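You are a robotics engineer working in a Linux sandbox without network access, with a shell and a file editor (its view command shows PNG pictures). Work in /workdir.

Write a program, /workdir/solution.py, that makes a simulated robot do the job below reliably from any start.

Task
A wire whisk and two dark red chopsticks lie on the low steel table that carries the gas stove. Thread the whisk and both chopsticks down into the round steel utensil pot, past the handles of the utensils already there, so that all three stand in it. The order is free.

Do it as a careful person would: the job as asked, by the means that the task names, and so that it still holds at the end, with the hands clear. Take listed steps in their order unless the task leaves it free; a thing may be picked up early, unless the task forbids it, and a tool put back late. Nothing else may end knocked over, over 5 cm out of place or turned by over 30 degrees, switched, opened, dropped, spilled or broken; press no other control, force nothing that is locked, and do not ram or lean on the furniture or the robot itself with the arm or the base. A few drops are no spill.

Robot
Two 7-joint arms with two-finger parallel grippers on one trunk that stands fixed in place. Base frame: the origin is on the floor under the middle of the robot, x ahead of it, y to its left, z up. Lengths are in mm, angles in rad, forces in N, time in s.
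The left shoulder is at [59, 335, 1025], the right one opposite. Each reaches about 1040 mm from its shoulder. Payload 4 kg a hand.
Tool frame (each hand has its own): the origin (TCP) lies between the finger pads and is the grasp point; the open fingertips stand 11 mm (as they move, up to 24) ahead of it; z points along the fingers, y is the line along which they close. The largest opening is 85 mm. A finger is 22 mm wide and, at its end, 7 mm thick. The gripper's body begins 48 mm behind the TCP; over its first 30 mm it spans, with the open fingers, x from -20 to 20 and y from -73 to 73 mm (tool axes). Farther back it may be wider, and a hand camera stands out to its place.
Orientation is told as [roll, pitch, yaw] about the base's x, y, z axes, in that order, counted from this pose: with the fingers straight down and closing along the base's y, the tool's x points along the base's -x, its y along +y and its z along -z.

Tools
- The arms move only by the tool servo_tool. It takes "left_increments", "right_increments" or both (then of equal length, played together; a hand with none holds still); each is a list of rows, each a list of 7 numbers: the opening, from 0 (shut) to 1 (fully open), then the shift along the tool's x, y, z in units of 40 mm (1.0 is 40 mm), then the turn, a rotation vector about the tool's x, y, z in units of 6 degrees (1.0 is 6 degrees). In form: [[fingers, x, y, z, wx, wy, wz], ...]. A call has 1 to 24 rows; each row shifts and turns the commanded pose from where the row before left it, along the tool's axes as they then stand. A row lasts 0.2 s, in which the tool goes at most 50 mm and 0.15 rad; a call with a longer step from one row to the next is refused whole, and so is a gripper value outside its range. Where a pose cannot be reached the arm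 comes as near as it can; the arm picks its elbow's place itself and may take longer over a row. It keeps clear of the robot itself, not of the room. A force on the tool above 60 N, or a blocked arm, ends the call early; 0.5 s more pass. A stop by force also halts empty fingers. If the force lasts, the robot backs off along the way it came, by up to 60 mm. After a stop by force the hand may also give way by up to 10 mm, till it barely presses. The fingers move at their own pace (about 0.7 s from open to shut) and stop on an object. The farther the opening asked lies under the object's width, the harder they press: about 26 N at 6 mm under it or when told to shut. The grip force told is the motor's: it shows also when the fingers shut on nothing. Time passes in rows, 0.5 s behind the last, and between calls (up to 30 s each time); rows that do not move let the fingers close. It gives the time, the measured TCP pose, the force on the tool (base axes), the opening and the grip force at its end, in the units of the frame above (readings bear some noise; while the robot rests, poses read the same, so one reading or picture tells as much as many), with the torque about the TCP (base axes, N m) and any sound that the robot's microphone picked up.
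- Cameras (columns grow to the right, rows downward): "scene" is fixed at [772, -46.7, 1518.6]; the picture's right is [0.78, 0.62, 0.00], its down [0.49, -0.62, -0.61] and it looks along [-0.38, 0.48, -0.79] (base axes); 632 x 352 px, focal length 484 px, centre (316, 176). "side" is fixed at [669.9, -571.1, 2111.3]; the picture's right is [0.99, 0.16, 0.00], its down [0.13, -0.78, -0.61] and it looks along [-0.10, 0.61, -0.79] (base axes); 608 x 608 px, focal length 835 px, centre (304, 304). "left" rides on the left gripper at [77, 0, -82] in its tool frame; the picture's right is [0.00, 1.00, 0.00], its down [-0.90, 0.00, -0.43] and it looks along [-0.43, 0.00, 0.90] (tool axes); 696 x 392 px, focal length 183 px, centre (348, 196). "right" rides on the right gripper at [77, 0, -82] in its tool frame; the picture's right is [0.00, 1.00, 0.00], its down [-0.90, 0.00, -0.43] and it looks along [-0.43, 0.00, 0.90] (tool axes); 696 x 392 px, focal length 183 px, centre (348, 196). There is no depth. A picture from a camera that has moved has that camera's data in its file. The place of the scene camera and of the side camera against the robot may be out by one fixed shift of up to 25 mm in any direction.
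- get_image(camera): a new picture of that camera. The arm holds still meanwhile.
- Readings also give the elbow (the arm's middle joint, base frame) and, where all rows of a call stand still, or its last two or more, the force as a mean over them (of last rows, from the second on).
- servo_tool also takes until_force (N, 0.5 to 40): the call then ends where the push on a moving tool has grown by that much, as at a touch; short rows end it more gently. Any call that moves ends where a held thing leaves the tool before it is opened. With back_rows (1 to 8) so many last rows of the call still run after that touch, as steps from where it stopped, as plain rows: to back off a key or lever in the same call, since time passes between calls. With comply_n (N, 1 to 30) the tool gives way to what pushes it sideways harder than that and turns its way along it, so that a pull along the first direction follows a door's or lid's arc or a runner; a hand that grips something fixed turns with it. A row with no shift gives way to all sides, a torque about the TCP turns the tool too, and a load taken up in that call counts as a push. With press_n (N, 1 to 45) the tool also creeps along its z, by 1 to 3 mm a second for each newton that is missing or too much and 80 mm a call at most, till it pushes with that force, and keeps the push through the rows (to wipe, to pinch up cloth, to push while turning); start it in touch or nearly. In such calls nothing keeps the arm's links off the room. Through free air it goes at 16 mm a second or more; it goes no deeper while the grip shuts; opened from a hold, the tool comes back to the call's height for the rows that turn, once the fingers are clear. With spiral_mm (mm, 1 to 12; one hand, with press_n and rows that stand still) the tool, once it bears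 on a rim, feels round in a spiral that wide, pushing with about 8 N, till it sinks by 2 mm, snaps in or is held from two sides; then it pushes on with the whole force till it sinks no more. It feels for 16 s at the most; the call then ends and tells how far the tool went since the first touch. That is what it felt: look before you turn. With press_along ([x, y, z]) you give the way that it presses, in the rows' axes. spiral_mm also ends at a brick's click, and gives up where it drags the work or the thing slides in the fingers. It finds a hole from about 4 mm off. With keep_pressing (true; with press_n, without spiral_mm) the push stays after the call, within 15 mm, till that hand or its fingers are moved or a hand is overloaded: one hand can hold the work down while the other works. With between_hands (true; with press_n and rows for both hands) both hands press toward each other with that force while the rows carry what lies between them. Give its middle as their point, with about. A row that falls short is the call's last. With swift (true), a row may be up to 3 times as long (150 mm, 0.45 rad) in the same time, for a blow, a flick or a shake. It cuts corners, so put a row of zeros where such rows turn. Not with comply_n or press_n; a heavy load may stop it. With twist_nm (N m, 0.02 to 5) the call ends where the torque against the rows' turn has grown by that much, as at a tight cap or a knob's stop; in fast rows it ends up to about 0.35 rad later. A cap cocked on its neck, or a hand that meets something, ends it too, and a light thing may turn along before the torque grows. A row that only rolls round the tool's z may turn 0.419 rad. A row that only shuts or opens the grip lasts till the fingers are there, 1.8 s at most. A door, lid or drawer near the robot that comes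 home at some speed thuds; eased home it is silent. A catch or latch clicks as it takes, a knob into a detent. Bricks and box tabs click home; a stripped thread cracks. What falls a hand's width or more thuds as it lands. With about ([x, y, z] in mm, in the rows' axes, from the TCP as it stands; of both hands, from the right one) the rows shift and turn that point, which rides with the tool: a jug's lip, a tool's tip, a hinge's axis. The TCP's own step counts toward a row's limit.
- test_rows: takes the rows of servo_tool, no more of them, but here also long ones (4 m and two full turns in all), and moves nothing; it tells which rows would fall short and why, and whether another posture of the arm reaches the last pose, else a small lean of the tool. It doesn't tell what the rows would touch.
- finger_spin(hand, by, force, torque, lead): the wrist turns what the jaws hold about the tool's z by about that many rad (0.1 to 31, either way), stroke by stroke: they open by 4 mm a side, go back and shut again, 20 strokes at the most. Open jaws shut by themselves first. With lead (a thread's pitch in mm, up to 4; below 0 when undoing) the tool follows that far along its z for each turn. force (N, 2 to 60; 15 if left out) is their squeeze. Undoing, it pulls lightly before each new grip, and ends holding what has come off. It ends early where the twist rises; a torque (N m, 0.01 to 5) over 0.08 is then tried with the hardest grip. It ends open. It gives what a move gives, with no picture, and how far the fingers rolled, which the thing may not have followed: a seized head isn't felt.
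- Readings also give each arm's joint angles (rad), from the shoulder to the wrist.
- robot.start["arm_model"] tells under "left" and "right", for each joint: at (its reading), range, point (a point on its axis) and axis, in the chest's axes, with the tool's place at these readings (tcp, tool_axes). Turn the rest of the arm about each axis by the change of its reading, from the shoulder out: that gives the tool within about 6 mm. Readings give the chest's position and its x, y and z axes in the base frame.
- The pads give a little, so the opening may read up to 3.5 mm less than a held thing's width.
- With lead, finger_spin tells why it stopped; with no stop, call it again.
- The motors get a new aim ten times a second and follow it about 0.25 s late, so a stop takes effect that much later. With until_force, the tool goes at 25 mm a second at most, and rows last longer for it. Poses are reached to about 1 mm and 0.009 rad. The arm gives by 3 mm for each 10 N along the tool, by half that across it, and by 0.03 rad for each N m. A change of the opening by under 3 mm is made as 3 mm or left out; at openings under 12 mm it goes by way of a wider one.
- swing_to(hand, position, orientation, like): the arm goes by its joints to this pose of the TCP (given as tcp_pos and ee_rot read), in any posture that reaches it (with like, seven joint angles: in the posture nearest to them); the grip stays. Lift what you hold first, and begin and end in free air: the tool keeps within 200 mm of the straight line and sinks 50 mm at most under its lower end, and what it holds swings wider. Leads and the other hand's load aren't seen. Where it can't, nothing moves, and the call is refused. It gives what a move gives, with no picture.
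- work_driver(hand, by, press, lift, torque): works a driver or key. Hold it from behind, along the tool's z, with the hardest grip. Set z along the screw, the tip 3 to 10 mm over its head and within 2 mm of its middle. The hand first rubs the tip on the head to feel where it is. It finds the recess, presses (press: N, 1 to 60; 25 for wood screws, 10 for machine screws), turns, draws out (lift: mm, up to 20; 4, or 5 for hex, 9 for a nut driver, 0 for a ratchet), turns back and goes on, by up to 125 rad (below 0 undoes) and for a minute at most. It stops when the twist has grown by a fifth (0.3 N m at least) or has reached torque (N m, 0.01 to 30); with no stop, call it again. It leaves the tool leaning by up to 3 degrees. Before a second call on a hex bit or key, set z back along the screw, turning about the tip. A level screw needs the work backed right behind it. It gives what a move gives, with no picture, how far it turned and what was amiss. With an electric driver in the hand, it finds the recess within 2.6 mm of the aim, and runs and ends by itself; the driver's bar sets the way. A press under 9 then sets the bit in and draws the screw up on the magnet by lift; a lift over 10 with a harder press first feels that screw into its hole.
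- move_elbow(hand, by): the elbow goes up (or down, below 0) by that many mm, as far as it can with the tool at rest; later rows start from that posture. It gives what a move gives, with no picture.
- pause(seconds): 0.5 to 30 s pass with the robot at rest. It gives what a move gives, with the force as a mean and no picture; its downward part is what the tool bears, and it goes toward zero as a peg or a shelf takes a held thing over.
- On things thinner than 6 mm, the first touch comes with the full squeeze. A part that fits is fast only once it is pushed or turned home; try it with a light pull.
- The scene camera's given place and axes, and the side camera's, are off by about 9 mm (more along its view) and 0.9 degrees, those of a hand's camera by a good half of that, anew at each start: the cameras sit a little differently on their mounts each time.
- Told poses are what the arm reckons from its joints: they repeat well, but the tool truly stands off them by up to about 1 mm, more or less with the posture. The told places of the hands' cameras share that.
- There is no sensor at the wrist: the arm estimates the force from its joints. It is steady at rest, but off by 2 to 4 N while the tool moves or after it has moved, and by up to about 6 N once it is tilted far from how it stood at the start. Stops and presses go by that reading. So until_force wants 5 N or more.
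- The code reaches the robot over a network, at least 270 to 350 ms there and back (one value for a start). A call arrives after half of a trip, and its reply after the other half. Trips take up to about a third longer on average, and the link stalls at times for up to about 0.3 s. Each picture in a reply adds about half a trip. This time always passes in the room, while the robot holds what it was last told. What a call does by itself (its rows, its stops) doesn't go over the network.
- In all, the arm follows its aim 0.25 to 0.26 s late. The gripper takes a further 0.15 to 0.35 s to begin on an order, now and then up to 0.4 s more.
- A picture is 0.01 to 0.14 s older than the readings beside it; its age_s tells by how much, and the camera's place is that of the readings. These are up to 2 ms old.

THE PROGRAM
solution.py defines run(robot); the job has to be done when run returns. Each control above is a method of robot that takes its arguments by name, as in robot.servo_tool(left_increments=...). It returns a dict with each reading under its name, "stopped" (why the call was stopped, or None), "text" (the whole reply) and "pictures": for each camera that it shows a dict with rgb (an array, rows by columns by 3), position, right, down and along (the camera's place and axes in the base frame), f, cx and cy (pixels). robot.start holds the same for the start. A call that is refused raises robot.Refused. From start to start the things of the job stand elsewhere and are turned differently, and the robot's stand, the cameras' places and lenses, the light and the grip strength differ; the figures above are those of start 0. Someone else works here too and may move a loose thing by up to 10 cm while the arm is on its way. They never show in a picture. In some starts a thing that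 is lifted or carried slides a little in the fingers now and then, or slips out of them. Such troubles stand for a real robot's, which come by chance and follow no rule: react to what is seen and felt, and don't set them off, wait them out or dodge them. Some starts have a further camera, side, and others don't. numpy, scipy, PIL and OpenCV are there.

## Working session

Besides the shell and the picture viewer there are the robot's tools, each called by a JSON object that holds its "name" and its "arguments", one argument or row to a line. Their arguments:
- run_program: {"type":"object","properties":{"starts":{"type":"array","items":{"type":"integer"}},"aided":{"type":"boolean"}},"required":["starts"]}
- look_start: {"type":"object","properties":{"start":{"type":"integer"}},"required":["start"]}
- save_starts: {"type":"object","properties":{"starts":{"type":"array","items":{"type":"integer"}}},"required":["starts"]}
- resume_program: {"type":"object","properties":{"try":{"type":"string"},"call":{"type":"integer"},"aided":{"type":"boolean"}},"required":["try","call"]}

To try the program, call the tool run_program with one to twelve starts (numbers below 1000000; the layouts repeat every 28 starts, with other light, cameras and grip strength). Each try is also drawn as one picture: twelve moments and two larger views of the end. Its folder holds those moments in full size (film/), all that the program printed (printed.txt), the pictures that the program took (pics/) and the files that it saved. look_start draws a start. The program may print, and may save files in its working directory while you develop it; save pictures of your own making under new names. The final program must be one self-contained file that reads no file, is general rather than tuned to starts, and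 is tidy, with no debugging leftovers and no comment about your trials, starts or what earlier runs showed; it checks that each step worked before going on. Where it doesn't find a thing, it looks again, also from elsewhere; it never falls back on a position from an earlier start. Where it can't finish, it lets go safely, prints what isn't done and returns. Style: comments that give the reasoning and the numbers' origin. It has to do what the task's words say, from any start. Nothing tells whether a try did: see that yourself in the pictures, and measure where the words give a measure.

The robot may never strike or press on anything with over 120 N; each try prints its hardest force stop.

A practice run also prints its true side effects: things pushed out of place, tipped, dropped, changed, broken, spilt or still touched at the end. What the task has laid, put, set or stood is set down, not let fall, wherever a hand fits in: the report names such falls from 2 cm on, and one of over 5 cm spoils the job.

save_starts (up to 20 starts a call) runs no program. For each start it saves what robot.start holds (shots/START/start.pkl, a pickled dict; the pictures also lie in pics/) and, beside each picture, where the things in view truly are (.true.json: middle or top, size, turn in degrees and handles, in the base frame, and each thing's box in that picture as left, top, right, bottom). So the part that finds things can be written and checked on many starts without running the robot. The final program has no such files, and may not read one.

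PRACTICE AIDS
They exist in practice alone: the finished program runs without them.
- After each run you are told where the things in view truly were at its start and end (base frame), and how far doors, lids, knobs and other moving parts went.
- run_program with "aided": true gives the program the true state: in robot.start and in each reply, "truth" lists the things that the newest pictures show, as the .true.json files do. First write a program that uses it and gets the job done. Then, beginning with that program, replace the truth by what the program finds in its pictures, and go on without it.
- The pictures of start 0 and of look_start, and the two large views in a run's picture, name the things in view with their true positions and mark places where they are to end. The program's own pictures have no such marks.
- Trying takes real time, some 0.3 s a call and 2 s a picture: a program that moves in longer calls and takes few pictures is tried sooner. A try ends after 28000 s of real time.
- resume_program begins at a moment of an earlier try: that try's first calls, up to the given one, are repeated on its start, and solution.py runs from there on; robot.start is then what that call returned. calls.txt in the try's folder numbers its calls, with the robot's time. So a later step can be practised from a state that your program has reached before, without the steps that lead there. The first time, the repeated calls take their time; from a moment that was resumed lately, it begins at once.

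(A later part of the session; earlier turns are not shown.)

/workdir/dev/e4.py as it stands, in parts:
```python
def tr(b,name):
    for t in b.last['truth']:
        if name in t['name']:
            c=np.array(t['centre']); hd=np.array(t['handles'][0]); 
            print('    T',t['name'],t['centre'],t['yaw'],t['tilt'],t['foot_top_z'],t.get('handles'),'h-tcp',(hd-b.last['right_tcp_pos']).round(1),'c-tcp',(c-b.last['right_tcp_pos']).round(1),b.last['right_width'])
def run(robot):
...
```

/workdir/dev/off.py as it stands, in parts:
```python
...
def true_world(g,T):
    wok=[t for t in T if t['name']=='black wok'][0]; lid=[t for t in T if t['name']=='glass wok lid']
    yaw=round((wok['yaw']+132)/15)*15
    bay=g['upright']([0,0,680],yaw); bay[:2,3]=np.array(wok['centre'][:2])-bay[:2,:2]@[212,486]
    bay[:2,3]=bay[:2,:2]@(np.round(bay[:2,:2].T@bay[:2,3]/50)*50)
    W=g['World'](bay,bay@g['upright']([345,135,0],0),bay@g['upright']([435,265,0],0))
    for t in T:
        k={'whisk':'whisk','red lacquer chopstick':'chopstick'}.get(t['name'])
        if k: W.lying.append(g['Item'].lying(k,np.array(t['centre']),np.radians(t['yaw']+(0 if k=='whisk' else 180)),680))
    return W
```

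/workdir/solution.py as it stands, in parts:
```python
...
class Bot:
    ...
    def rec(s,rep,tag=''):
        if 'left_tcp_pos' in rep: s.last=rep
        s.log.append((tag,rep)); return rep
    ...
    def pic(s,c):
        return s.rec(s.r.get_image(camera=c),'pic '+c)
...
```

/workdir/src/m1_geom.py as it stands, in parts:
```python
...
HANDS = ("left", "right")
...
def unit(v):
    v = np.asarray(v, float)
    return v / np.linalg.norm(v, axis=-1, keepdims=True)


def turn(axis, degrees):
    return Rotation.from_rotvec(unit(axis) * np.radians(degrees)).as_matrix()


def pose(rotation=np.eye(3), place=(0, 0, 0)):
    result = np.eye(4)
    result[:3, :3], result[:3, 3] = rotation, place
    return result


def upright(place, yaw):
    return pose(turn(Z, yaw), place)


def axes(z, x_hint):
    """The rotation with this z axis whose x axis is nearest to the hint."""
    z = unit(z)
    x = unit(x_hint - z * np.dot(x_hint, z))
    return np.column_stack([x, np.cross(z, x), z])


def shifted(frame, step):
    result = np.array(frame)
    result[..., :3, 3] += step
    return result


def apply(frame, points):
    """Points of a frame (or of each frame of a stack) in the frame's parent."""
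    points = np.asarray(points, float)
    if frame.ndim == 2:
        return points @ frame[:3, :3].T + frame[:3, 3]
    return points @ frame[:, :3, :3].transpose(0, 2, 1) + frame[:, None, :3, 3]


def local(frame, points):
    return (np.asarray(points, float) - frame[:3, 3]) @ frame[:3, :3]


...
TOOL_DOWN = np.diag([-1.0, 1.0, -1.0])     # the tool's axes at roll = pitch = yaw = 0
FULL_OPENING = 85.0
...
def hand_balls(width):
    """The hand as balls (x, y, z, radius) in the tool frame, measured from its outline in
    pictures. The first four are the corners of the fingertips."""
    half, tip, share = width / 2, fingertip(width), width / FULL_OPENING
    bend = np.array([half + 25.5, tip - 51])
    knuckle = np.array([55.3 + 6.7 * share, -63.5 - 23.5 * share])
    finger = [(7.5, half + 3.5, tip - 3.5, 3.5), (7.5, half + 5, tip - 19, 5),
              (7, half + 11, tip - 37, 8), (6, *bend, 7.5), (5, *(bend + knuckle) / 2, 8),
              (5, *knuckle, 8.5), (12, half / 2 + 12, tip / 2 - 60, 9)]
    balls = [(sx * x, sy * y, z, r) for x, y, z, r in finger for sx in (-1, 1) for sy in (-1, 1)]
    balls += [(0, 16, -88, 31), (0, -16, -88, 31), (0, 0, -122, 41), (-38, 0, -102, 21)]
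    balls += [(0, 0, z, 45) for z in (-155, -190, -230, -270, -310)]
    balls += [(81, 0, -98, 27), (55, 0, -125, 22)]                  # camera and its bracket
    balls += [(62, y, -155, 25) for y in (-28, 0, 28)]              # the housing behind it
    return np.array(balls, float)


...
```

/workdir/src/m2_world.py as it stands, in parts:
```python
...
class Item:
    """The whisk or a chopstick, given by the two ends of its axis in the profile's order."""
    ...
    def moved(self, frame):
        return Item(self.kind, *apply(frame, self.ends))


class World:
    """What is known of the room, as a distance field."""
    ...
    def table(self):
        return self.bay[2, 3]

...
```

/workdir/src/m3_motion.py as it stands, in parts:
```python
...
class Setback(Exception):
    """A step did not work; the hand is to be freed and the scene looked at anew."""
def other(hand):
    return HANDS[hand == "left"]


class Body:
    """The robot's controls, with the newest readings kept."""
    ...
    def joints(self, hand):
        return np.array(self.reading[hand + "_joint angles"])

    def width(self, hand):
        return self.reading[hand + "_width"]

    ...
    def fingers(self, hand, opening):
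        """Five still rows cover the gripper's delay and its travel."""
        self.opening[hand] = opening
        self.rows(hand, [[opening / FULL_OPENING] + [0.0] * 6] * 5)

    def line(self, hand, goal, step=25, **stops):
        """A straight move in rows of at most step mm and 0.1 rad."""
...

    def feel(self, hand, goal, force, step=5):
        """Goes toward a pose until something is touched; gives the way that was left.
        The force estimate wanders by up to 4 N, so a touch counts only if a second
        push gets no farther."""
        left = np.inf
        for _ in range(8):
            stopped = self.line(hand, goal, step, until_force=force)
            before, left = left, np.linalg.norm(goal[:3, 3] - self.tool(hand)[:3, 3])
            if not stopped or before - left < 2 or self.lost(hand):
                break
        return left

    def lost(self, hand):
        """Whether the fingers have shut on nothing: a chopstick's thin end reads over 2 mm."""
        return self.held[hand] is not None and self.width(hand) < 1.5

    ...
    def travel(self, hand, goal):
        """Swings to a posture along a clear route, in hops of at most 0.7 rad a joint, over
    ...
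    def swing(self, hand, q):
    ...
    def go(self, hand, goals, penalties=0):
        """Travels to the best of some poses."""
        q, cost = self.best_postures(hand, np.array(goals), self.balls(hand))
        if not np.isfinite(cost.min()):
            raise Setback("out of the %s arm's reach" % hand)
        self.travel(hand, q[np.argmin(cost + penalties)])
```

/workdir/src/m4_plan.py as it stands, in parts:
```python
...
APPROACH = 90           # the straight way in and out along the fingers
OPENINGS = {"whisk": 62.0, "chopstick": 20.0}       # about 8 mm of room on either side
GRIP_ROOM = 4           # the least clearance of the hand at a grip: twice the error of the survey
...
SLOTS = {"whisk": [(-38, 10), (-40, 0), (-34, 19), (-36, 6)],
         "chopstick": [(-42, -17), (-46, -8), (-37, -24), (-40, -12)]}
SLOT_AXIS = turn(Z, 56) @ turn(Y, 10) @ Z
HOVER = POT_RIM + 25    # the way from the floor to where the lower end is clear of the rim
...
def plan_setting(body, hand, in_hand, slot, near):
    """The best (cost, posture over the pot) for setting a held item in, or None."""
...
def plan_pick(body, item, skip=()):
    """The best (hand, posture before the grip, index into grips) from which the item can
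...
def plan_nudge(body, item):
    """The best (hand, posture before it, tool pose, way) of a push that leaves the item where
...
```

```bash
cd /workdir; python3 - <<'EOF'
p='/workdir/src/m3_motion.py'; s=open(p).read()
i=s.index('    def feel('); j=s.index('    def lost(')
s=s[:i]+'''    def feel(self, hand, goal, force, expected=0, step=5):
        """Goes toward a pose until something is touched; gives the way that was left.
        The force estimate wanders by up to 4 N, so a touch with more than the expected way
        left counts only if a second push gets no farther."""
        left = np.inf
        for _ in range(10):
            stopped = self.line(hand, goal, step, until_force=force)
            before, left = left, np.linalg.norm(goal[:3, 3] - self.tool(hand)[:3, 3])
            if not stopped or left <= expected or before - left < 2 or self.lost(hand):
                break
        return left

'''+s[j:]
open(p,'w').write(s)
EOF
cat > src/m6_job.py <<'EOF'


# ---------------------------------------------------------------- the job

# The hand camera in the tool frame: its axes are the picture's right, its down and the view.
CAMERA = pose(axes([-0.43, 0, 0.90], Y), (77, 0, -82))

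# Views of the bay in its frame: the camera's place, the point in the picture's middle, and the
# heading of the picture's top. The fingers hide the lower part of a picture, so the point lies
# at the near edge of what is wanted. The turns between them also show how the camera is mounted.
BAY_VIEWS = [((190, 80, 330), (190, 40, 0), 90),
             ((150, 190, 330), (70, 190, 0), 0),
             ((200, 240, 380), (200, 290, 0), -90)]
WIDE_VIEWS = [((-20, 130, 380), (150, 150, 0), 10),
              ((340, 230, 430), (330, 240, 0), 20),
              ((300, 330, 480), (330, 330, 0), -50)]


def viewing(place, target, up):
    """The tool pose that puts the camera at a place and the target in its picture's middle."""
    along = unit(np.subtract(target, place))
    return pose(axes(along, np.cross(along, up)), place) @ np.linalg.inv(CAMERA)


class Job:
    def __init__(self, robot):
        self.body = Body(robot)
        self.eyes = Eyes(robot)
        self.world = None
        self.busy = None        # the hand that is out over the table

    def rise(self, hand, height=1220):
        """Straight up from the start, where a hand may hang right beside the wok's handle."""
        tool = self.body.tool(hand)
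        self.body.line(hand, shifted(tool, Z * max(height - tool[2, 3], 0)), step=40)

    def park(self, hand):
        """High up before its own shoulder and off to the side, out of the other arm's way."""
        shoulder = self.body.arms[hand].shoulder
        side = np.sign(shoulder[1])
        self.body.go(hand, [pose(turn(Z, 180 + side * heading) @ TOOL_DOWN,
                                 shoulder + turn(Z, side * heading) @ [reach, 0, 170])
                            for heading in (20, 35, 50) for reach in (380, 450)])

    def use(self, hand):
        if self.busy == other(hand):
            self.park(self.busy)
        self.busy = hand

    def view(self, hand, place, target, heading):
        """A picture from about this place, or None where the arm can't get to it."""
        self.use(hand)
        options = list(itertools.product((0, -15, 15, -35, 35), ((0, 0, 0), (-40, 0, 20), (-90, 0, 40))))
        goals = [self.world.bay @ viewing(np.add(place, off), target, turn(Z, heading + twist) @ X)
                 for twist, off in options]
        try:
            self.body.go(hand, goals, [abs(twist) / 20 + off[2] / 15 for twist, off in options])
        except Setback:
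            return None
        return self.eyes.look(hand)

    def nearer_hand(self):
        middle = apply(self.world.bay, (200, 170, 300))
        return min(HANDS, key=lambda hand: np.linalg.norm(self.body.arms[hand].shoulder - middle))

    def find_room(self):
        for hand in HANDS:
            self.rise(hand)
        self.world = self.body.world = self.eyes.rough_world()
        first = other(self.nearer_hand())
        self.busy = other(first)
        for hand in (first, other(first)):
            self.body.fingers(hand, FULL_OPENING)
            self.eyes.calibrate(hand, [self.view(hand, *view) for view in WIDE_VIEWS + BAY_VIEWS])
            self.eyes.refine(self.world)

    def survey(self):
        hand = self.busy or self.nearer_hand()
        self.body.fingers(hand, FULL_OPENING)
        self.world.lying = self.eyes.lying(self.world, [self.view(hand, *view) for view in BAY_VIEWS[::-1]])

    def come_to(self, hand, q, item, opening):
        """Travels to the start of the way in and looks again from there. Gives the shift
        from where the item was thought to lie to where it lies."""
        self.use(hand)
        self.body.fingers(hand, FULL_OPENING if False else opening)
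        self.body.travel(hand, q)
        seen = self.eyes.recheck(self.world, self.eyes.look(hand), item)
        if seen is None:
            raise Setback("the %s is no longer where it was" % item.kind)
        return pose(axes(Z, seen.along), seen.middle) @ np.linalg.inv(pose(axes(Z, item.along), item.middle))

    def reach_down(self, hand, tool, touch):
        """Along the fingers to a pose at the table. The table's height is known to about
        2 mm only, so for a thin thing the fingertips feel for it and ease off by 1 mm."""
        body, ahead = self.body, tool[:3, 2]
        body.line(hand, shifted(tool, -APPROACH * ahead))
        if body.feel(hand, shifted(tool, -8 * ahead), 8, step=15) > 3:
            raise Setback("something is in the way down")
        if not touch:
            body.feel(hand, tool, 5)
            return
        left = body.feel(hand, shifted(tool, 7 * ahead), 5, expected=10, step=2)
        if not 1 < left < 12:
            raise Setback("the table is not where it was seen")
        body.line(hand, shifted(body.tool(hand), Z * touch))

    def nudge(self, item, hand, q, tool, push):
        shift = self.come_to(hand, q, item, 0.0)
        tool, push = shift @ tool, shift[:3, :3] @ push
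        self.reach_down(hand, tool, 1.3 if item.kind == "chopstick" else 0)
        self.body.feel(hand, shifted(self.body.tool(hand), push), 8, step=4)
        now = self.body.tool(hand)
        self.body.line(hand, shifted(now, -APPROACH * now[:3, 2]))

    def pick(self, item, hand, q, tool, in_hand):
        body = self.body
        tool = self.come_to(hand, q, item, OPENINGS[item.kind]) @ tool
        self.reach_down(hand, tool, 0.8 if item.kind == "chopstick" else 0)
        body.fingers(hand, 0.0)
        low, high = (30, 58) if item.kind == "whisk" else (1.5, 8)
        if not low < body.width(hand) < high:
            raise Setback("the fingers shut to %.1f mm on the %s" % (body.width(hand), item.kind))
        now = body.tool(hand)
        body.held[hand] = in_hand.moved(np.linalg.inv(now) @ tool)
        self.world.lying.remove(item)
        if body.line(hand, shifted(now, -APPROACH * now[:3, 2]), step=15) or body.lost(hand):
            raise Setback("the %s slipped out" % item.kind)

    def set_in(self, hand):
        body, world = self.body, self.world
        up = world.pot[:3, :3] @ SLOT_AXIS
        for slot in SLOTS[body.held[hand].kind]:
            plan = plan_setting(body, hand, body.held[hand], slot, body.joints(hand))
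            if plan is None:
                continue
            body.travel(hand, plan[1])
            self.eyes.in_hand(body, hand)
            over = body.tool(hand)
            left = body.feel(hand, shifted(over, -up * (HOVER + 12)), 5, expected=20)
            print("left", left)
            if body.lost(hand):
                raise Setback("it slipped out over the pot")
            if left < 24:
                break
            body.line(hand, over)
        else:
            raise Setback("no slot in the pot is free")
        self.eyes.in_hand(body, hand)
        body.line(hand, shifted(body.tool(hand), up))
        item, body.held[hand] = body.held[hand], None
        body.fingers(hand, OPENINGS[item.kind])
        now = body.tool(hand)
        body.line(hand, shifted(now, -60 * now[:3, 2]), step=10)
        if item.kind == "whisk":
            world.standing.append(((10, 55, 200), (25, 70, 255), 45))
        else:
            world.standing.append(((-15, 15, 160), (0, 25, 205), 20))

    def step(self):
        items = sorted(self.world.lying, key=lambda item: item.kind != "whisk")
        for group in (items[:1], items[1:]) if items[0].kind == "whisk" else (items,):
            for item in group:
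                plan = plan_pick(self.body, item)
                if plan:
                    self.pick(item, *plan)
                    self.set_in(plan[0])
                    return True
            for item in group:
                plan = plan_nudge(self.body, item)
                if plan:
                    self.nudge(item, *plan)
                    return True
        return False

    def recover(self):
        body, hand = self.body, self.busy
        item, body.held[hand] = body.held[hand], None
        now = body.tool(hand)
        if now[2, 3] < self.world.table + 70:
            if body.opening[hand] == 0 and body.width(hand) > 1.5:
                body.fingers(hand, body.width(hand) + 15)
            body.line(hand, shifted(now, -APPROACH * now[:3, 2]))

    def run(self):
        self.find_room()
        for _ in range(12):
            try:
                self.survey()
                if not self.world.lying or not self.step():
                    break
            except Setback as setback:
                print("Setback:", setback)
                self.recover()
        self.park(self.busy)
EOF
cat > dev/rec.py <<'EOF'


import pickle, time, traceback
class Rec:
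    def __init__(s,r):
        s.r=r; s.start=r.start; s.Refused=r.Refused; s.log=[('start',{},r.start)]
    def __getattr__(s,name):
        f=getattr(s.r,name)
        def call(**kw):
            rep=f(**kw); s.log.append((name,kw,rep))
            if name!='get_image':
                h=kw.get('hand') or ('left' if 'left_increments' in kw else 'right')
                if VERBOSE or rep.get('stopped'):
                    print('  #%d'%(len(s.log)-1),name[:5],h[0],'t%.0f'%rep['t'],np.round(rep[h+'_tcp_pos'],1).tolist(),'F',np.round(rep[h+'_force']).astype(int).tolist(),'w',rep[h+'_width'],kw.get('until_force',''),(rep.get('stopped') or '')[:40], ('dq %.2f'%abs(np.array(rep[h+'_joint angles'])-kw['like']).max()) if 'like' in kw else '')
            return rep
        return call
VERBOSE=True
def traced(cls,names):
    for n in names:
        def wrap(f,n=n):
            def g(self,*a,**k):
                print('>',n,*[x if isinstance(x,str) else (x.kind,local(self.world.bay,x.ends)[:,:2].round().tolist()) for x in a if isinstance(x,(str,Item))],'cpu %.0f'%time.process_time())
                return f(self,*a,**k)
            return g
        setattr(cls,n,wrap(getattr(cls,n)))
traced(Job,['survey','pick','nudge','set_in','recover','park'])
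def run(robot):
    r=Rec(robot)
    try: Job(r).run()
    except Exception: traceback.print_exc(); print(traceback.format_exc())
    finally: pickle.dump(r.log,open('log.pkl','wb'))
EOF
cat > dev/aided.py <<'EOF'


KIND={'whisk':'whisk','red lacquer chopstick':'chopstick'}
class Eyes:
    def __init__(s,robot): s.robot=robot
    def look(s,cam): return s.robot.get_image(camera=cam)
    def rough_world(s):
        T=list(s.robot.start['truth'])
        for h in HANDS+('scene',): T+=s.look(h)['truth']
        wok=[t for t in T if t['name']=='black wok'][0]
        bay=upright([0,0,680],round((wok['yaw']+132)/15)*15); bay[:2,3]=np.array(wok['centre'][:2])-bay[:2,:2]@[212,486]
        bay[:2,3]=bay[:2,:2]@(np.round(bay[:2,:2].T@bay[:2,3]/50)*50)
        s.bay=bay
        return World(bay,bay@upright([345,135,0],0),bay@upright([435,265,0],0))
    def calibrate(s,h,pics): print('views',h,[p is not None for p in pics])
    def refine(s,w): pass
    def items(s,T):
        out={}
        for t in T:
            k=KIND.get(t['name'])
            if k and t['foot_top_z'][1]<760: out[tuple(t['centre'])]=Item.lying(k,np.array(t['centre']),np.radians(t['yaw']+(0 if k=='whisk' else 180)),680)
        return list(out.values())
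    def show(s,T):
        for t in {tuple(t['centre']):t for t in T if t['name'] in KIND}.values(): print('   truth',t['name'][:5],local(s.bay,t['centre']).round().tolist(),t['yaw'],t['tilt'],t['foot_top_z'])
    def lying(s,w,pics):
        T=sum([p['truth'] for p in pics if p],[]); s.show(T)
        return s.items([p for p in pics if p][-1]['truth']+sum([[t for t in p['truth'] if 'centre' in t and all(np.linalg.norm(np.subtract(t['centre'],u.get('centre',0)))>3 for u in [p for p in pics if p][-1]['truth'])] for p in pics if p],[]))
    def recheck(s,w,pic,item):
        for it in s.items(pic['truth']):
            if it.kind==item.kind and abs(it.ends-item.ends).max()<10: return it
    def in_hand(s,body,hand):
        T=sum([s.look(c)['truth'] for c in (hand,'scene')+(('side',) if 'side' in s.robot.start['pictures'] else ())],[])
        it=body.held[hand].moved(body.tool(hand))
        for t in {tuple(t['centre']):t for t in T if KIND.get(t['name'])==it.kind and t['foot_top_z'][1]>760}.values():
            print('   in hand: centre off',(np.array(t['centre'])-it.middle).round(1).tolist(),'tilt',t['tilt'],'exp %.1f'%(90-np.degrees(np.arccos(abs(it.along[2])))),'yaw',t['yaw'],'foot',t['foot_top_z'][0],'exp %.1f'%it.ends[0,2])
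EOF
cat > build_aided.sh <<'EOF'
cd /workdir; cat src/m1_geom.py src/m2_world.py src/m3_motion.py src/m4_plan.py dev/aided.py src/m6_job.py dev/rec.py > solution.py
EOF
sh build_aided.sh; python3 -c "import solution"
```

```text
(no output)
```

{"name": "run_program", "arguments": {
  "starts": [1],
  "aided": true
}}

```text
start 1: the program ran to its end; ended at 508 s after 235 calls; force stops 0; side effects: none; picture: runs/009_start1/film.png
truly, at the start (base frame, mm): whisk middle [646.0, -15.0, 707.0], turned -177.0 degrees; red lacquer chopstick middle [706.0, -199.0, 683.0], turned 0.0 degrees; red lacquer chopstick middle [630.0, -120.0, 683.0], turned 0.0 degrees; black wok middle [712.0, 236.0, 912.0], turned -132.0 degrees; near burner knob middle [532.0, 295.0, 789.0], turned to 0.0 degrees (shut 0.0, open 160.0); glass wok lid middle [765.0, 295.0, 984.0], turned 0.0 degrees; slotted wooden block middle [845.0, -115.0, 750.0], turned 0.0 degrees; steel worktop first drawer middle [750.0, -575.0, 648.0], slid to 0.0 (shut 0.0, open 464.0); steel skimmer middle [916.0, -30.0, 811.0], turned 64.0 degrees; steel ladle middle [932.0, -32.0, 820.0], turned 60.0 degrees
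truly, at the end (base frame, mm): whisk middle [917.0, 83.0, 699.0], turned -176.0 degrees; red lacquer chopstick middle [1063.0, -1.0, 690.0], turned -89.0 degrees; red lacquer chopstick middle [924.0, 34.0, 780.0], turned -140.0 degrees
truly, parts that move: near burner knob turns from 0 (shut) to 160 (open) degrees: 0 at the start, 0 to 0 on the way, 0 at the end; steel worktop first drawer slides from 0 (shut) to 464 (open) mm: 0 at the start, 0 to 0 on the way, 0 at the end; hood oil tray slides from 0 (shut) to 70 (open) mm: 0 at the start, 0 to 0 on the way, 0 at the end; far burner knob turns from 0 (shut) to 160 (open) degrees: 0 at the start, 0 to 0 on the way, 0 at the end; steel worktop first left door turns from 0 (shut) to 92 (open) degrees: 0 at the start, 0 to 0 on the way, 0 at the end
, 284.0, 100.0] -140.0 61 [684.0, 876.0]
> pick ('chopstick', [[312.0, 72.0], [92.0, 88.0]]) right ('chopstick', [[-675.0, 250.0], [-468.0, 250.0]]) cpu 10
  #202 servo r t433 [689.8, -216.5, 907.3] F [-2, 0, 0] w 20.2   
  #203 swing r t436 [651.9, -209.0, 826.4] F [1, -2, 0] w 20.2   dq 0.04
  #204 swing r t438 [587.2, -161.7, 792.4] F [0, -2, 0] w 20.2   dq 0.05
  #206 servo r t440 [586.6, -162.4, 791.0] F [0, -1, 0] w 20.2   
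  #207 servo r t444 [615.5, -164.4, 714.9] F [-1, -2, 1] w 20.2 8  
  #208 servo r t446 [617.8, -163.5, 706.6] F [-1, -3, 1] w 20.2 5 stopped in row 7 (right hand): the force 
  #209 servo r t447 [618.2, -163.5, 707.8] F [0, -3, 0] w 20.2   
  #210 servo r t449 [617.6, -163.5, 706.7] F [0, -3, 0] w 6.1   
  #211 servo r t451 [586.9, -161.6, 792.2] F [0, -1, 0] w 6.1   
> set_in right cpu 11
  #212 swing r t456 [808.0, -133.9, 980.1] F [-2, -5, -2] w 6.1   dq 0.03
  #213 swing r t458 [856.5, -56.1, 1034.3] F [-2, -6, 0] w 6.1   dq 0.03
  #214 swing r t460 [899.2, -7.4, 1097.7] F [-3, -6, -2] w 6.1   dq 0.27
Setback: swing refused: it found no way there; nothing moved
> recover cpu 12
> survey cpu 12
  #215 servo r t464 [899.1, -7.3, 1097.7] F [-3, -6, -2] w 85.3   
  #216 swing r t466 [863.3, 31.2, 1040.5] F [-2, -4, 0] w 85.3   dq 0.03
  #217 swing r t469 [822.3, 45.5, 989.5] F [-1, -4, 0] w 85.3   dq 0.01
  #218 swing r t471 [789.1, 41.7, 964.1] F [-1, -3, 0] w 85.3   dq 0.03
  #219 swing r t474 [756.6, 26.6, 955.2] F [0, -2, 0] w 85.3   dq 0.01
  #220 swing r t476 [704.1, 31.3, 958.2] F [2, -2, 0] w 85.3   dq 0.02
  #221 swing r t479 [650.7, 31.4, 976.0] F [1, -2, -1] w 85.3   dq 0.03
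  #223 swing r t482 [638.7, -26.7, 939.6] F [0, 0, -1] w 85.3   dq 0.02
  #224 swing r t485 [590.9, -60.1, 913.6] F [1, 0, 0] w 85.3   dq 0.03
  #226 swing r t488 [619.3, -94.8, 907.0] F [-1, -1, 1] w 85.3   dq 0.01
  #227 swing r t490 [644.7, -131.9, 903.2] F [-1, -1, 0] w 85.3   dq 0.03
  #228 swing r t493 [668.6, -172.1, 902.5] F [-2, 0, 0] w 85.3   dq 0.03
  #229 swing r t496 [690.2, -217.2, 908.3] F [-2, 0, 0] w 85.3   dq 0.02
   truth whisk [417.0, 333.0, 19.0] -176.0 108 [652.0, 746.0]
   truth red l [563.0, 249.0, 10.0] -89.0 83 [680.0, 699.0]
   truth red l [424.0, 284.0, 100.0] -140.0 61 [684.0, 876.0]
> park right cpu 17
  #231 swing r t503 [633.7, -320.6, 1016.4] F [0, 0, 0] w 85.3   dq 0.01
  #232 swing r t506 [541.7, -406.9, 1114.7] F [0, -2, 0] w 85.3   dq 0.01
  #233 swing r t508 [420.3, -463.8, 1195.3] F [1, 0, 0] w 85.3   dq 0.05
```

```bash
cd /workdir; grep -n -v "swing" runs/009_start1/printed.txt | cut -c1-150 | head -90; grep -c swing runs/009_start1/printed.txt; grep -n "dq 0.[1-9]\|dq [1-9]" runs/009_start1/printed.txt
```

```text
1:  #1 servo l t4 [530.3, 116.5, 1209.4] F [0, 0, 0] w 85.3   
2:  #2 servo r t6 [519.3, -327.0, 1220.6] F [-1, -2, -1] w 85.3   
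3:  #6 servo l t10 [530.3, 116.6, 1209.4] F [0, 0, 0] w 85.3   
4:> park right cpu 0
28:views left [True, True, True, False, True, True]
29:  #35 servo r t77 [420.4, -464.3, 1194.9] F [0, 1, 0] w 85.3   
30:> park left cpu 1
53:views right [True, True, True, True, True, True]
54:> survey cpu 2
55:  #64 servo r t138 [650.7, 31.4, 975.4] F [1, -3, -2] w 85.3   
63:   truth whisk [146.0, 235.0, 27.0] -177.0 0 [680.0, 733.0]
64:   truth red l [206.0, 51.0, 3.0] 0.0 0 [680.0, 686.0]
65:   truth red l [130.0, 130.0, 3.0] 0.0 0 [680.0, 686.0]
66:> pick ('whisk', [[290.0, 243.0], [2.0, 227.0]]) right ('whisk', [[-315.0, 250.0], [-598.0, 250.0]]) cpu 2
67:  #75 servo r t159 [689.9, -216.6, 907.8] F [-2, 0, -1] w 61.9   
71:  #80 servo r t168 [589.3, -48.3, 797.6] F [0, -1, 0] w 62.3   
72:  #81 servo r t172 [599.8, -23.5, 719.7] F [-1, -3, 0] w 62.3 8  
73:  #82 servo r t173 [599.9, -20.8, 712.3] F [-1, -3, 0] w 61.9 5  
74:  #83 servo r t176 [600.3, -20.6, 712.8] F [-1, -3, 2] w 42.1   
75:  #84 servo r t178 [588.8, -48.9, 797.5] F [-2, -1, -1] w 42.1   
76:> set_in right cpu 2
79:> recover cpu 3
80:> survey cpu 3
81:  #86 servo r t184 [689.4, 14.7, 905.8] F [-2, -4, -2] w 85.3   
91:   truth whisk [60.0, 155.0, 27.0] 96.0 0 [680.0, 733.0]
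92:   truth red l [208.0, 25.0, 3.0] 14.0 0 [680.0, 686.0]
93:   truth red l [130.0, 130.0, 3.0] 0.0 0 [680.0, 686.0]
94:> pick ('whisk', [[75.0, 11.0], [45.0, 299.0]]) left ('whisk', [[-305.0, 250.0], [-589.0, 250.0]]) cpu 4
95:> park right cpu 4
99:  #102 servo l t219 [417.8, 465.2, 1195.2] F [0, 2, 0] w 62.3   
103:  #107 servo l t229 [583.4, -25.0, 797.5] F [1, 1, 0] w 62.3   
104:  #108 servo l t233 [559.2, -39.1, 720.0] F [0, 1, 1] w 62.3 8  
105:  #109 servo l t234 [557.1, -39.3, 713.0] F [-1, 1, -1] w 62.3 5  
106:  #110 servo l t237 [557.2, -39.0, 713.2] F [0, 1, -1] w 45.4   
107:  #111 servo l t239 [582.7, -23.1, 798.0] F [0, 2, -1] w 45.4   
108:> set_in left cpu 4
112:   in hand: centre off [19.7, 10.0, 5.8] tilt 103 exp 79.9 yaw -179.0 foot 857.0 exp 855.6
113:  #118 servo l t254 [912.5, 59.0, 941.4] F [1, -1, -1] w 44.6 5  
114:  #119 servo l t258 [905.8, 47.7, 873.3] F [0, -1, 0] w 28.8 5 stopped in row 14 (left hand): the held  
115:left 2.3774148914847566
116:   in hand: centre off [39.3, 44.3, -24.9] tilt 116 exp 79.9 yaw 169.0 foot 651.0 exp 673.3
117:  #123 servo l t260 [905.8, 48.1, 874.3] F [1, -1, 0] w 0.0   
118:  #124 servo l t263 [904.5, 40.9, 879.9] F [0, -7, 5] w 62.3   
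119:  #125 servo l t265 [852.4, 30.9, 895.3] F [0, -2, 0] w 61.9   
120:> survey cpu 5
121:  #126 servo l t267 [852.5, 30.9, 895.2] F [0, -2, 0] w 85.3   
128:   truth whisk [417.0, 333.0, 19.0] -176.0 108 [652.0, 746.0]
129:   truth red l [208.0, 25.0, 3.0] 14.0 0 [680.0, 686.0]
130:   truth red l [130.0, 130.0, 3.0] 0.0 0 [680.0, 686.0]
131:> pick ('chopstick', [[240.0, 130.0], [20.0, 130.0]]) right ('chopstick', [[-325.0, 250.0], [-532.0, 250.0]]) cpu 6
132:> park left cpu 6
136:  #138 servo r t295 [420.9, -463.9, 1194.9] F [-1, -1, 1] w 20.5   
140:  #143 servo r t304 [515.4, -120.2, 792.2] F [-1, -3, 0] w 20.5   
141:  #144 servo r t308 [542.5, -119.6, 714.7] F [-1, -2, 2] w 20.5 8  
142:  #145 servo r t311 [545.9, -119.6, 706.6] F [0, -2, 2] w 20.5 5 stopped in row 8 (right hand): the force 
143:  #146 servo r t312 [545.4, -120.4, 707.5] F [0, -2, 1] w 20.5   
144:  #147 servo r t314 [545.5, -120.1, 707.0] F [0, -2, 1] w 6.1   
145:  #148 servo r t316 [515.0, -120.3, 792.6] F [0, -2, -1] w 6.1   
146:> set_in right cpu 6
152:   in hand: centre off [-2.1, -1.8, -0.8] tilt 81 exp 79.9 yaw -129.0 foot 854.0 exp 855.5
153:  #157 servo r t335 [895.4, 26.6, 935.6] F [-2, -4, 1] w 6.1 5  
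154:  #158 servo r t339 [890.1, 19.2, 880.4] F [-2, -5, 1] w 6.1 5 stopped in row 14 (right hand): the forc 
155:left 14.423709800508895
156:   in hand: centre off [-3.4, -1.8, -0.7] tilt 80 exp 80.0 yaw -131.0 foot 684.0 exp 685.3
157:  #162 servo r t341 [890.3, 19.3, 881.8] F [-2, -6, 0] w 6.1   
158:  #163 servo r t344 [890.3, 19.4, 881.8] F [-2, -6, 0] w 20.2   
159:  #164 servo r t346 [839.0, 3.4, 910.1] F [-1, -4, -1] w 20.2   
160:> survey cpu 7
161:  #165 servo r t348 [839.4, 3.4, 910.0] F [-1, -4, -1] w 85.0   
171:   truth whisk [417.0, 333.0, 19.0] -176.0 108 [652.0, 746.0]
172:   truth red l [208.0, 25.0, 3.0] 14.0 0 [680.0, 686.0]
173:   truth red l [424.0, 284.0, 100.0] -140.0 61 [684.0, 876.0]
174:> nudge ('chopstick', [[315.0, 52.0], [101.0, -2.0]]) right cpu 10
175:  #178 servo r t379 [690.1, -216.5, 907.5] F [-2, 0, -1] w 0.0   
177:  #181 servo r t383 [674.5, -205.0, 789.8] F [0, -1, 0] w 0.0   
178:  #182 servo r t387 [681.8, -238.6, 715.5] F [0, -1, 1] w 0.0 8  
179:  #183 servo r t390 [683.9, -243.4, 706.5] F [0, 0, 2] w 0.0 5 stopped in row 8 (right hand): the force 
180:  #184 servo r t391 [684.1, -243.5, 707.4] F [0, 0, 1] w 0.0   
181:  #185 servo r t396 [666.4, -173.6, 707.7] F [1, -2, 0] w 0.0 8  
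182:  #186 servo r t397 [657.3, -137.0, 789.1] F [0, -2, -1] w 0.0   
183:> survey cpu 10
184:  #187 servo r t400 [657.8, -137.2, 789.4] F [0, -2, 0] w 85.3   
196:   truth whisk [417.0, 333.0, 19.0] -176.0 108 [652.0, 746.0]
197:   truth red l [202.0, 80.0, 3.0] -4.0 0 [680.0, 686.0]
198:   truth red l [424.0, 284.0, 100.0] -140.0 61 [684.0, 876.0]
199:> pick ('chopstick', [[312.0, 72.0], [92.0, 88.0]]) right ('chopstick', [[-675.0, 250.0], [-468.0, 250.0]]) cpu 10
200:  #202 servo r t433 [689.8, -216.5, 907.3] F [-2, 0, 0] w 20.2   
203:  #206 servo r t440 [586.6, -162.4, 791.0] F [0, -1, 0] w 20.2   
204:  #207 servo r t444 [615.5, -164.4, 714.9] F [-1, -2, 1] w 20.2 8  
205:  #208 servo r t446 [617.8, -163.5, 706.6] F [-1, -3, 1] w 20.2 5 stopped in row 7 (right hand): the force 
134
36:  #41 swing r t91 [552.8, -89.9, 986.3] F [-1, -4, -1] w 85.3   dq 0.10
212:  #214 swing r t460 [899.2, -7.4, 1097.7] F [-3, -6, -2] w 6.1   dq 0.27
```

View /workdir/runs/009_start1/film.png

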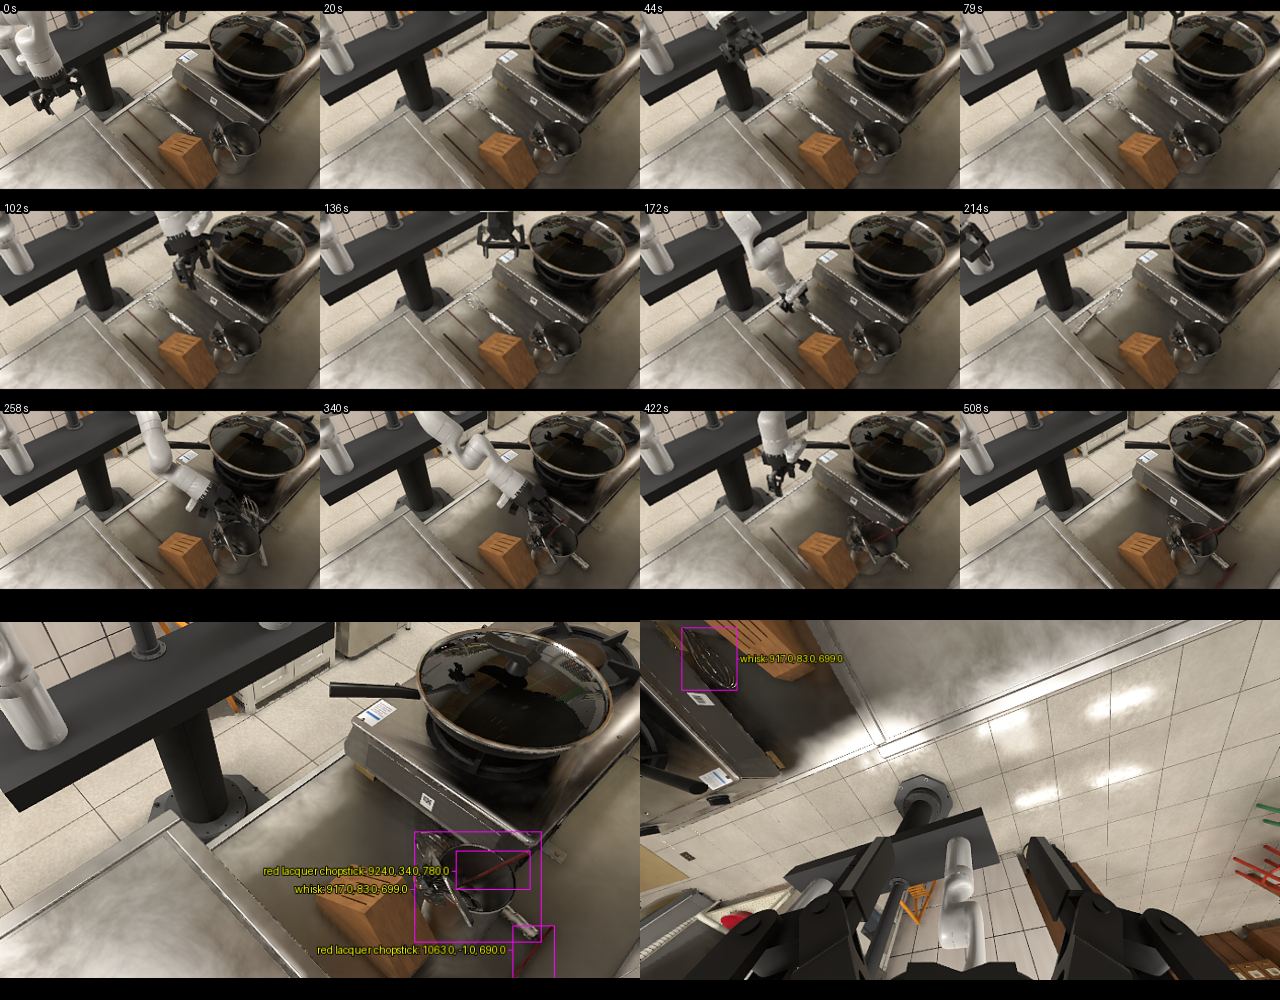

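```bash
cd /workdir; sed -n '76,79p;108,113p' runs/009_start1/printed.txt; ls runs/009_start1/pics | grep png | tr '\n' ' '; cat > dev/lg.py <<'EOF'
import pickle,numpy as np,cv2,sys
def load(run): return pickle.load(open(f'/workdir/runs/{run}/log.pkl','rb'))
def pic(L,i): return list(L[i][2]['pictures'].values())[0]
def bgr(p,gamma=0.75): return (255*(cv2.cvtColor(p['rgb'],cv2.COLOR_RGB2BGR)/255.)**gamma).astype(np.uint8)
def grid(ims,cols,out='/workdir/v/a.png'):
    H=max(i.shape[0] for i in ims); W=max(i.shape[1] for i in ims)
    ims=[cv2.copyMakeBorder(i,0,H-i.shape[0],0,W-i.shape[1],0) for i in ims]
    while len(ims)%cols: ims.append(np.zeros_like(ims[0]))
    cv2.imwrite(out,np.vstack([np.hstack(ims[i:i+cols]) for i in range(0,len(ims),cols)]))
EOF
cd dev; python3 - <<'EOF'
from lg import *
L=load('009_start1')
for i in list(range(84,87))+list(range(111,115))+list(range(211,215)):
    r=L[i][2]; h=L[i][1].get('hand','left' if 'left_increments' in L[i][1] else 'right'); print(i,L[i][0],r[h+'_joint angles'],np.round(L[i][1].get('like',0),2), r[h+'_ee_rot'])
grid([bgr(pic(L,115)),bgr(pic(L,117))[:392]],2)
EOF
```

```text
> set_in right cpu 2
  #85 swing r t181 [689.1, 14.6, 906.3] F [-2, -4, -2] w 42.1   dq 0.01
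Setback: swing refused: it found no way there; nothing moved
> recover cpu 3
> set_in left cpu 4
  #112 swing l t242 [745.4, 14.8, 882.2] F [0, -1, 0] w 45.4   dq 0.02
  #113 swing l t244 [817.3, 26.3, 1033.7] F [-1, 0, -1] w 45.4   dq 0.02
  #114 swing l t247 [924.5, 76.0, 1055.6] F [0, -1, -2] w 45.4   dq 0.06
   in hand: centre off [19.7, 10.0, 5.8] tilt 103 exp 79.9 yaw -179.0 foot 857.0 exp 855.6
  #118 servo l t254 [912.5, 59.0, 941.4] F [1, -1, -1] w 44.6 5  
000_left.png 000_right.png 000_scene.png 000_side.png 004_left.png 005_right.png 006_scene.png 026_left.png 030_left.png 035_left.png 040_left.png 046_left.png 058_right.png 063_right.png 067_right.png 074_right.png 080_right.png 084_right.png 087_right.png 091_right.png 097_right.png 103_right.png 118_right.png 121_right.png 127_right.png 137_left.png 147_left.png 148_scene.png 149_side.png 152_left.png 153_scene.png 154_side.png 163_left.png 167_left.png 176_right.png 190_right.png 191_scene.png 192_side.png 195_right.png 196_scene.png 197_side.png 205_right.png 209_right.png 214_right.png 218_right.png 232_right.png 235_right.png 241_right.png 245_right.png 265_right.png 268_right.png 273_right.png 84 servo_tool [0.475, 0.812, 0.188, 1.566, -0.67, 0.644, 0.175] 0 [-0.313, 0.131, 3.136]
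85 swing_to [0.557, 0.73, 0.251, 1.567, -1.271, 0.391, -0.119] [ 0.56  0.73  0.26  1.57 -1.27  0.39 -0.13] [-0.74, 0.026, 2.339]
86 servo_tool [0.555, 0.731, 0.251, 1.566, -1.269, 0.394, -0.122] 0 [-0.738, 0.025, 2.339]
111 servo_tool [0.44, 1.155, -0.051, 0.757, -0.237, 1.419, 1.012] 0 [0.313, 0.122, 1.742]
112 swing_to [0.503, 1.049, -0.009, 0.709, 0.218, 1.131, 1.288] [ 0.5   1.05 -0.03  0.71  0.24  1.13  1.28] [-0.295, -0.129, 1.298]
113 swing_to [0.581, 0.956, -0.009, 0.654, 0.663, 1.065, 1.382] [ 0.57  0.96 -0.03  0.65  0.68  1.07  1.39] [-0.569, -0.562, 1.153]
114 swing_to [0.55, 1.08, 0.079, 0.682, 1.199, 0.792, 1.531] [0.53 1.08 0.02 0.68 1.25 0.81 1.52] [-0.3, -1.204, 0.63]
211 servo_tool [0.374, 0.723, -0.028, 1.806, 0.524, 0.347, 2.206] 0 [-0.002, -0.344, -0.073]
212 swing_to [0.195, 0.703, -0.094, 1.421, 0.25, 0.164, 1.667] [ 0.19  0.7  -0.1   1.42  0.28  0.16  1.65] [0.838, -0.223, -1.107]
213 swing_to [0.188, 0.784, -0.194, 1.237, -0.113, 0.099, 1.674] [ 0.2   0.78 -0.18  1.24 -0.14  0.1   1.69] [1.031, 0.152, -1.239]
214 swing_to [0.195, 0.86, -0.278, 1.054, -0.286, 0.037, 1.468] [ 0.2   0.86 -0.27  1.06 -0.56  0.04  1.73] [1.15, 0.574, -1.342]
```

View /workdir/v/a.png

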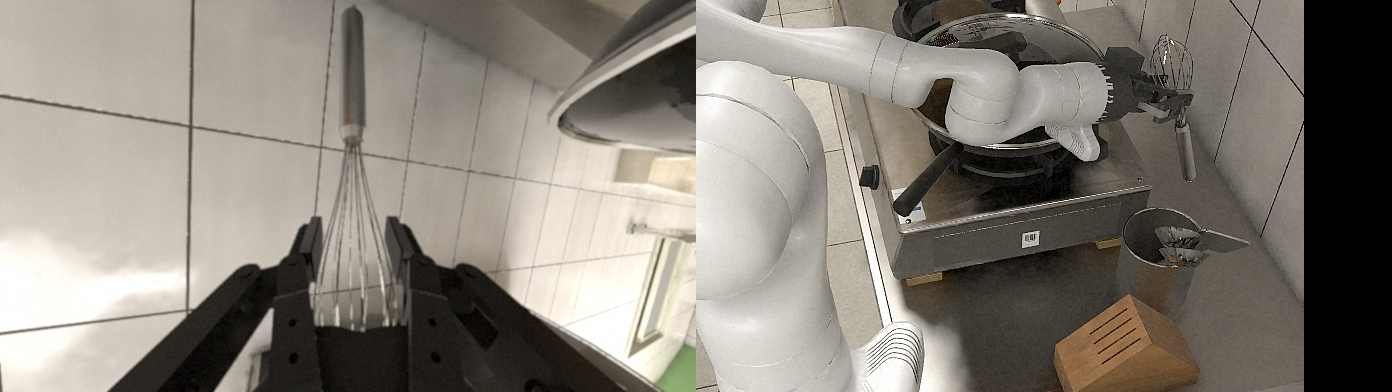

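```bash
cd /workdir; sed -n '84,89p' runs/009_start1/calls.txt | cut -c1-300; cat > dev/e6.py <<'EOF'


def run(robot):
    b=Body(robot); h='right'; arm=b.arms[h]; q0=b.joints(h); print(q0)
    def sw(q):
        try: b.swing(h,np.array(q)); print('ok',np.round(q,2),(b.joints(h)-q).round(2),b.reading['t'])
        except Setback as e: print('no',np.round(q,2),e)
    base=np.array([0.56,0.55,0.26,1.57,-1.27,0.39,-0.13])
    sw(base)
    for d5,j6,d7 in [(-0.6,0.14,-0.3),(-0.3,0.25,-0.15),(0,0.14,0),(-0.6,0.39,-0.3),(-0.6,0.6,0),(-0.6,0.14,0.3),(0,-0.14,0),(0,-0.39,0),(-0.6,-0.39,0),(-0.6,0.39,0.6)]:
        q=base.copy(); q[4]+=d5; q[5]=j6; q[6]+=d7
        sw(q); sw(base)
EOF
cat src/m1_geom.py src/m2_world.py src/m3_motion.py dev/e6.py > solution.py
```

```text
84 177.8 s servo_tool
85 181.2 s swing_to
86 184.2 s servo_tool
87 187.1 s swing_to
88 189.4 s swing_to
89 191.8 s swing_to
```

{"name": "resume_program", "arguments": {
  "try": "runs/009_start1",
  "call": 85,
  "aided": true
}}

```text
start 1: the program ran to its end; ended at 228 s after 21 calls; force stops 0; side effects: whisk is still touched; picture: runs/010_start1/film.png
truly, at the start (base frame, mm): whisk middle [646.0, -15.0, 707.0], turned -177.0 degrees; red lacquer chopstick middle [706.0, -199.0, 683.0], turned 0.0 degrees; red lacquer chopstick middle [630.0, -120.0, 683.0], turned 0.0 degrees; black wok middle [712.0, 236.0, 912.0], turned -132.0 degrees; near burner knob middle [532.0, 295.0, 789.0], turned to 0.0 degrees (shut 0.0, open 160.0); glass wok lid middle [765.0, 295.0, 984.0], turned 0.0 degrees; slotted wooden block middle [845.0, -115.0, 750.0], turned 0.0 degrees; steel worktop first drawer middle [750.0, -575.0, 648.0], slid to 0.0 (shut 0.0, open 464.0); steel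 skimmer middle [916.0, -30.0, 811.0], turned 64.0 degrees; steel ladle middle [932.0, -32.0, 820.0], turned 60.0 degrees
truly, at the end (base frame, mm): whisk middle [737.0, -9.0, 1029.0], turned 141.0 degrees; red lacquer chopstick middle [706.0, -199.0, 683.0], turned 0.0 degrees; red lacquer chopstick middle [630.0, -120.0, 683.0], turned 0.0 degrees; black wok middle [712.0, 236.0, 912.0], turned -132.0 degrees; glass wok lid middle [765.0, 295.0, 984.0], turned 0.0 degrees; steel skimmer middle [916.0, -30.0, 811.0], turned 64.0 degrees; steel ladle middle [932.0, -32.0, 820.0], turned 60.0 degrees; steel wok turner middle [952.0, -27.0, 826.0], turned 59.0 degrees; slotted wooden block middle [845.0, -115.0, 750.0], turned 0.0 degrees; steel utensil pot middle [935.0, 15.0, 755.0], turned 0.0 degrees; near burner knob middle [532.0, 295.0, 789.0], turned to 0.0 degrees (shut 0.0, open 160.0)
truly, parts that move: near burner knob turns from 0 (shut) to 160 (open) degrees: 0 at the start, 0 to 0 on the way, 0 at the end; steel worktop first drawer slides from 0 (shut) to 464 (open) mm: 0 at the start, 0 to 0 on the way, 0 at the end
[ 0.557  0.73   0.251  1.567 -1.271  0.391 -0.119]
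ok [ 0.56  0.55  0.26  1.57 -1.27  0.39 -0.13] [-0.01 -0.   -0.01 -0.    0.02 -0.   -0.02] 182.7
no [ 0.56  0.55  0.26  1.57 -1.87  0.14 -0.43] swing refused: it found no way there; nothing moved
ok [ 0.56  0.55  0.26  1.57 -1.27  0.39 -0.13] [-0.01  0.   -0.01 -0.    0.02 -0.   -0.02] 184.0
ok [ 0.56  0.55  0.26  1.57 -1.57  0.25 -0.28] [-0.02 -0.   -0.03  0.   -0.01 -0.02  0.02] 185.9
ok [ 0.56  0.55  0.26  1.57 -1.27  0.39 -0.13] [ 0.    0.    0.01 -0.    0.01  0.   -0.01] 187.8
ok [ 0.56  0.55  0.26  1.57 -1.27  0.14 -0.13] [ 0.02  0.    0.03  0.   -0.03  0.01  0.02] 189.6
ok [ 0.56  0.55  0.26  1.57 -1.27  0.39 -0.13] [-0.01  0.   -0.02 -0.    0.03 -0.01 -0.02] 191.3
ok [ 0.56  0.55  0.26  1.57 -1.87  0.39 -0.43] [-0.03 -0.   -0.04 -0.    0.   -0.02  0.02] 194.8
ok [ 0.56  0.55  0.26  1.57 -1.27  0.39 -0.13] [-0.01 -0.   -0.02 -0.    0.02 -0.01 -0.02] 198.3
ok [ 0.56  0.55  0.26  1.57 -1.87  0.6  -0.13] [-0.03 -0.   -0.05 -0.    0.01 -0.02  0.01] 201.1
ok [ 0.56  0.55  0.26  1.57 -1.27  0.39 -0.13] [-0.01 -0.   -0.02  0.   -0.   -0.01  0.  ] 203.9
ok [ 0.56  0.55  0.26  1.57 -1.87  0.14  0.17] [-0.    0.   -0.    0.   -0.01  0.    0.01] 206.7
ok [ 0.56  0.55  0.26  1.57 -1.27  0.39 -0.13] [-0.01 -0.   -0.01 -0.    0.01  0.   -0.01] 209.4
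ok [ 0.56  0.55  0.26  1.57 -1.27 -0.14 -0.13] [-0.    0.    0.    0.    0.06 -0.   -0.06] 212.0
ok [ 0.56  0.55  0.26  1.57 -1.27  0.39 -0.13] [-0.01  0.   -0.01 -0.    0.03 -0.01 -0.02] 214.5
ok [ 0.56  0.55  0.26  1.57 -1.27 -0.39 -0.13] [ 0.01  0.    0.01 -0.    0.   -0.   -0.01] 217.7
ok [ 0.56  0.55  0.26  1.57 -1.27  0.39 -0.13] [-0.02  0.   -0.03 -0.    0.04 -0.01 -0.02] 221.0
no [ 0.56  0.55  0.26  1.57 -1.87 -0.39 -0.13] swing refused: it found no way there; nothing moved
ok [ 0.56  0.55  0.26  1.57 -1.27  0.39 -0.13] [-0.02  0.   -0.03 -0.    0.04 -0.01 -0.02] 222.3
ok [ 0.56  0.55  0.26  1.57 -1.87  0.39  0.47] [-0.    0.   -0.    0.   -0.02  0.    0.02] 225.1
ok [ 0.56  0.55  0.26  1.57 -1.27  0.39 -0.13] [ 0.    0.    0.01  0.   -0.01  0.    0.01] 227.9
```

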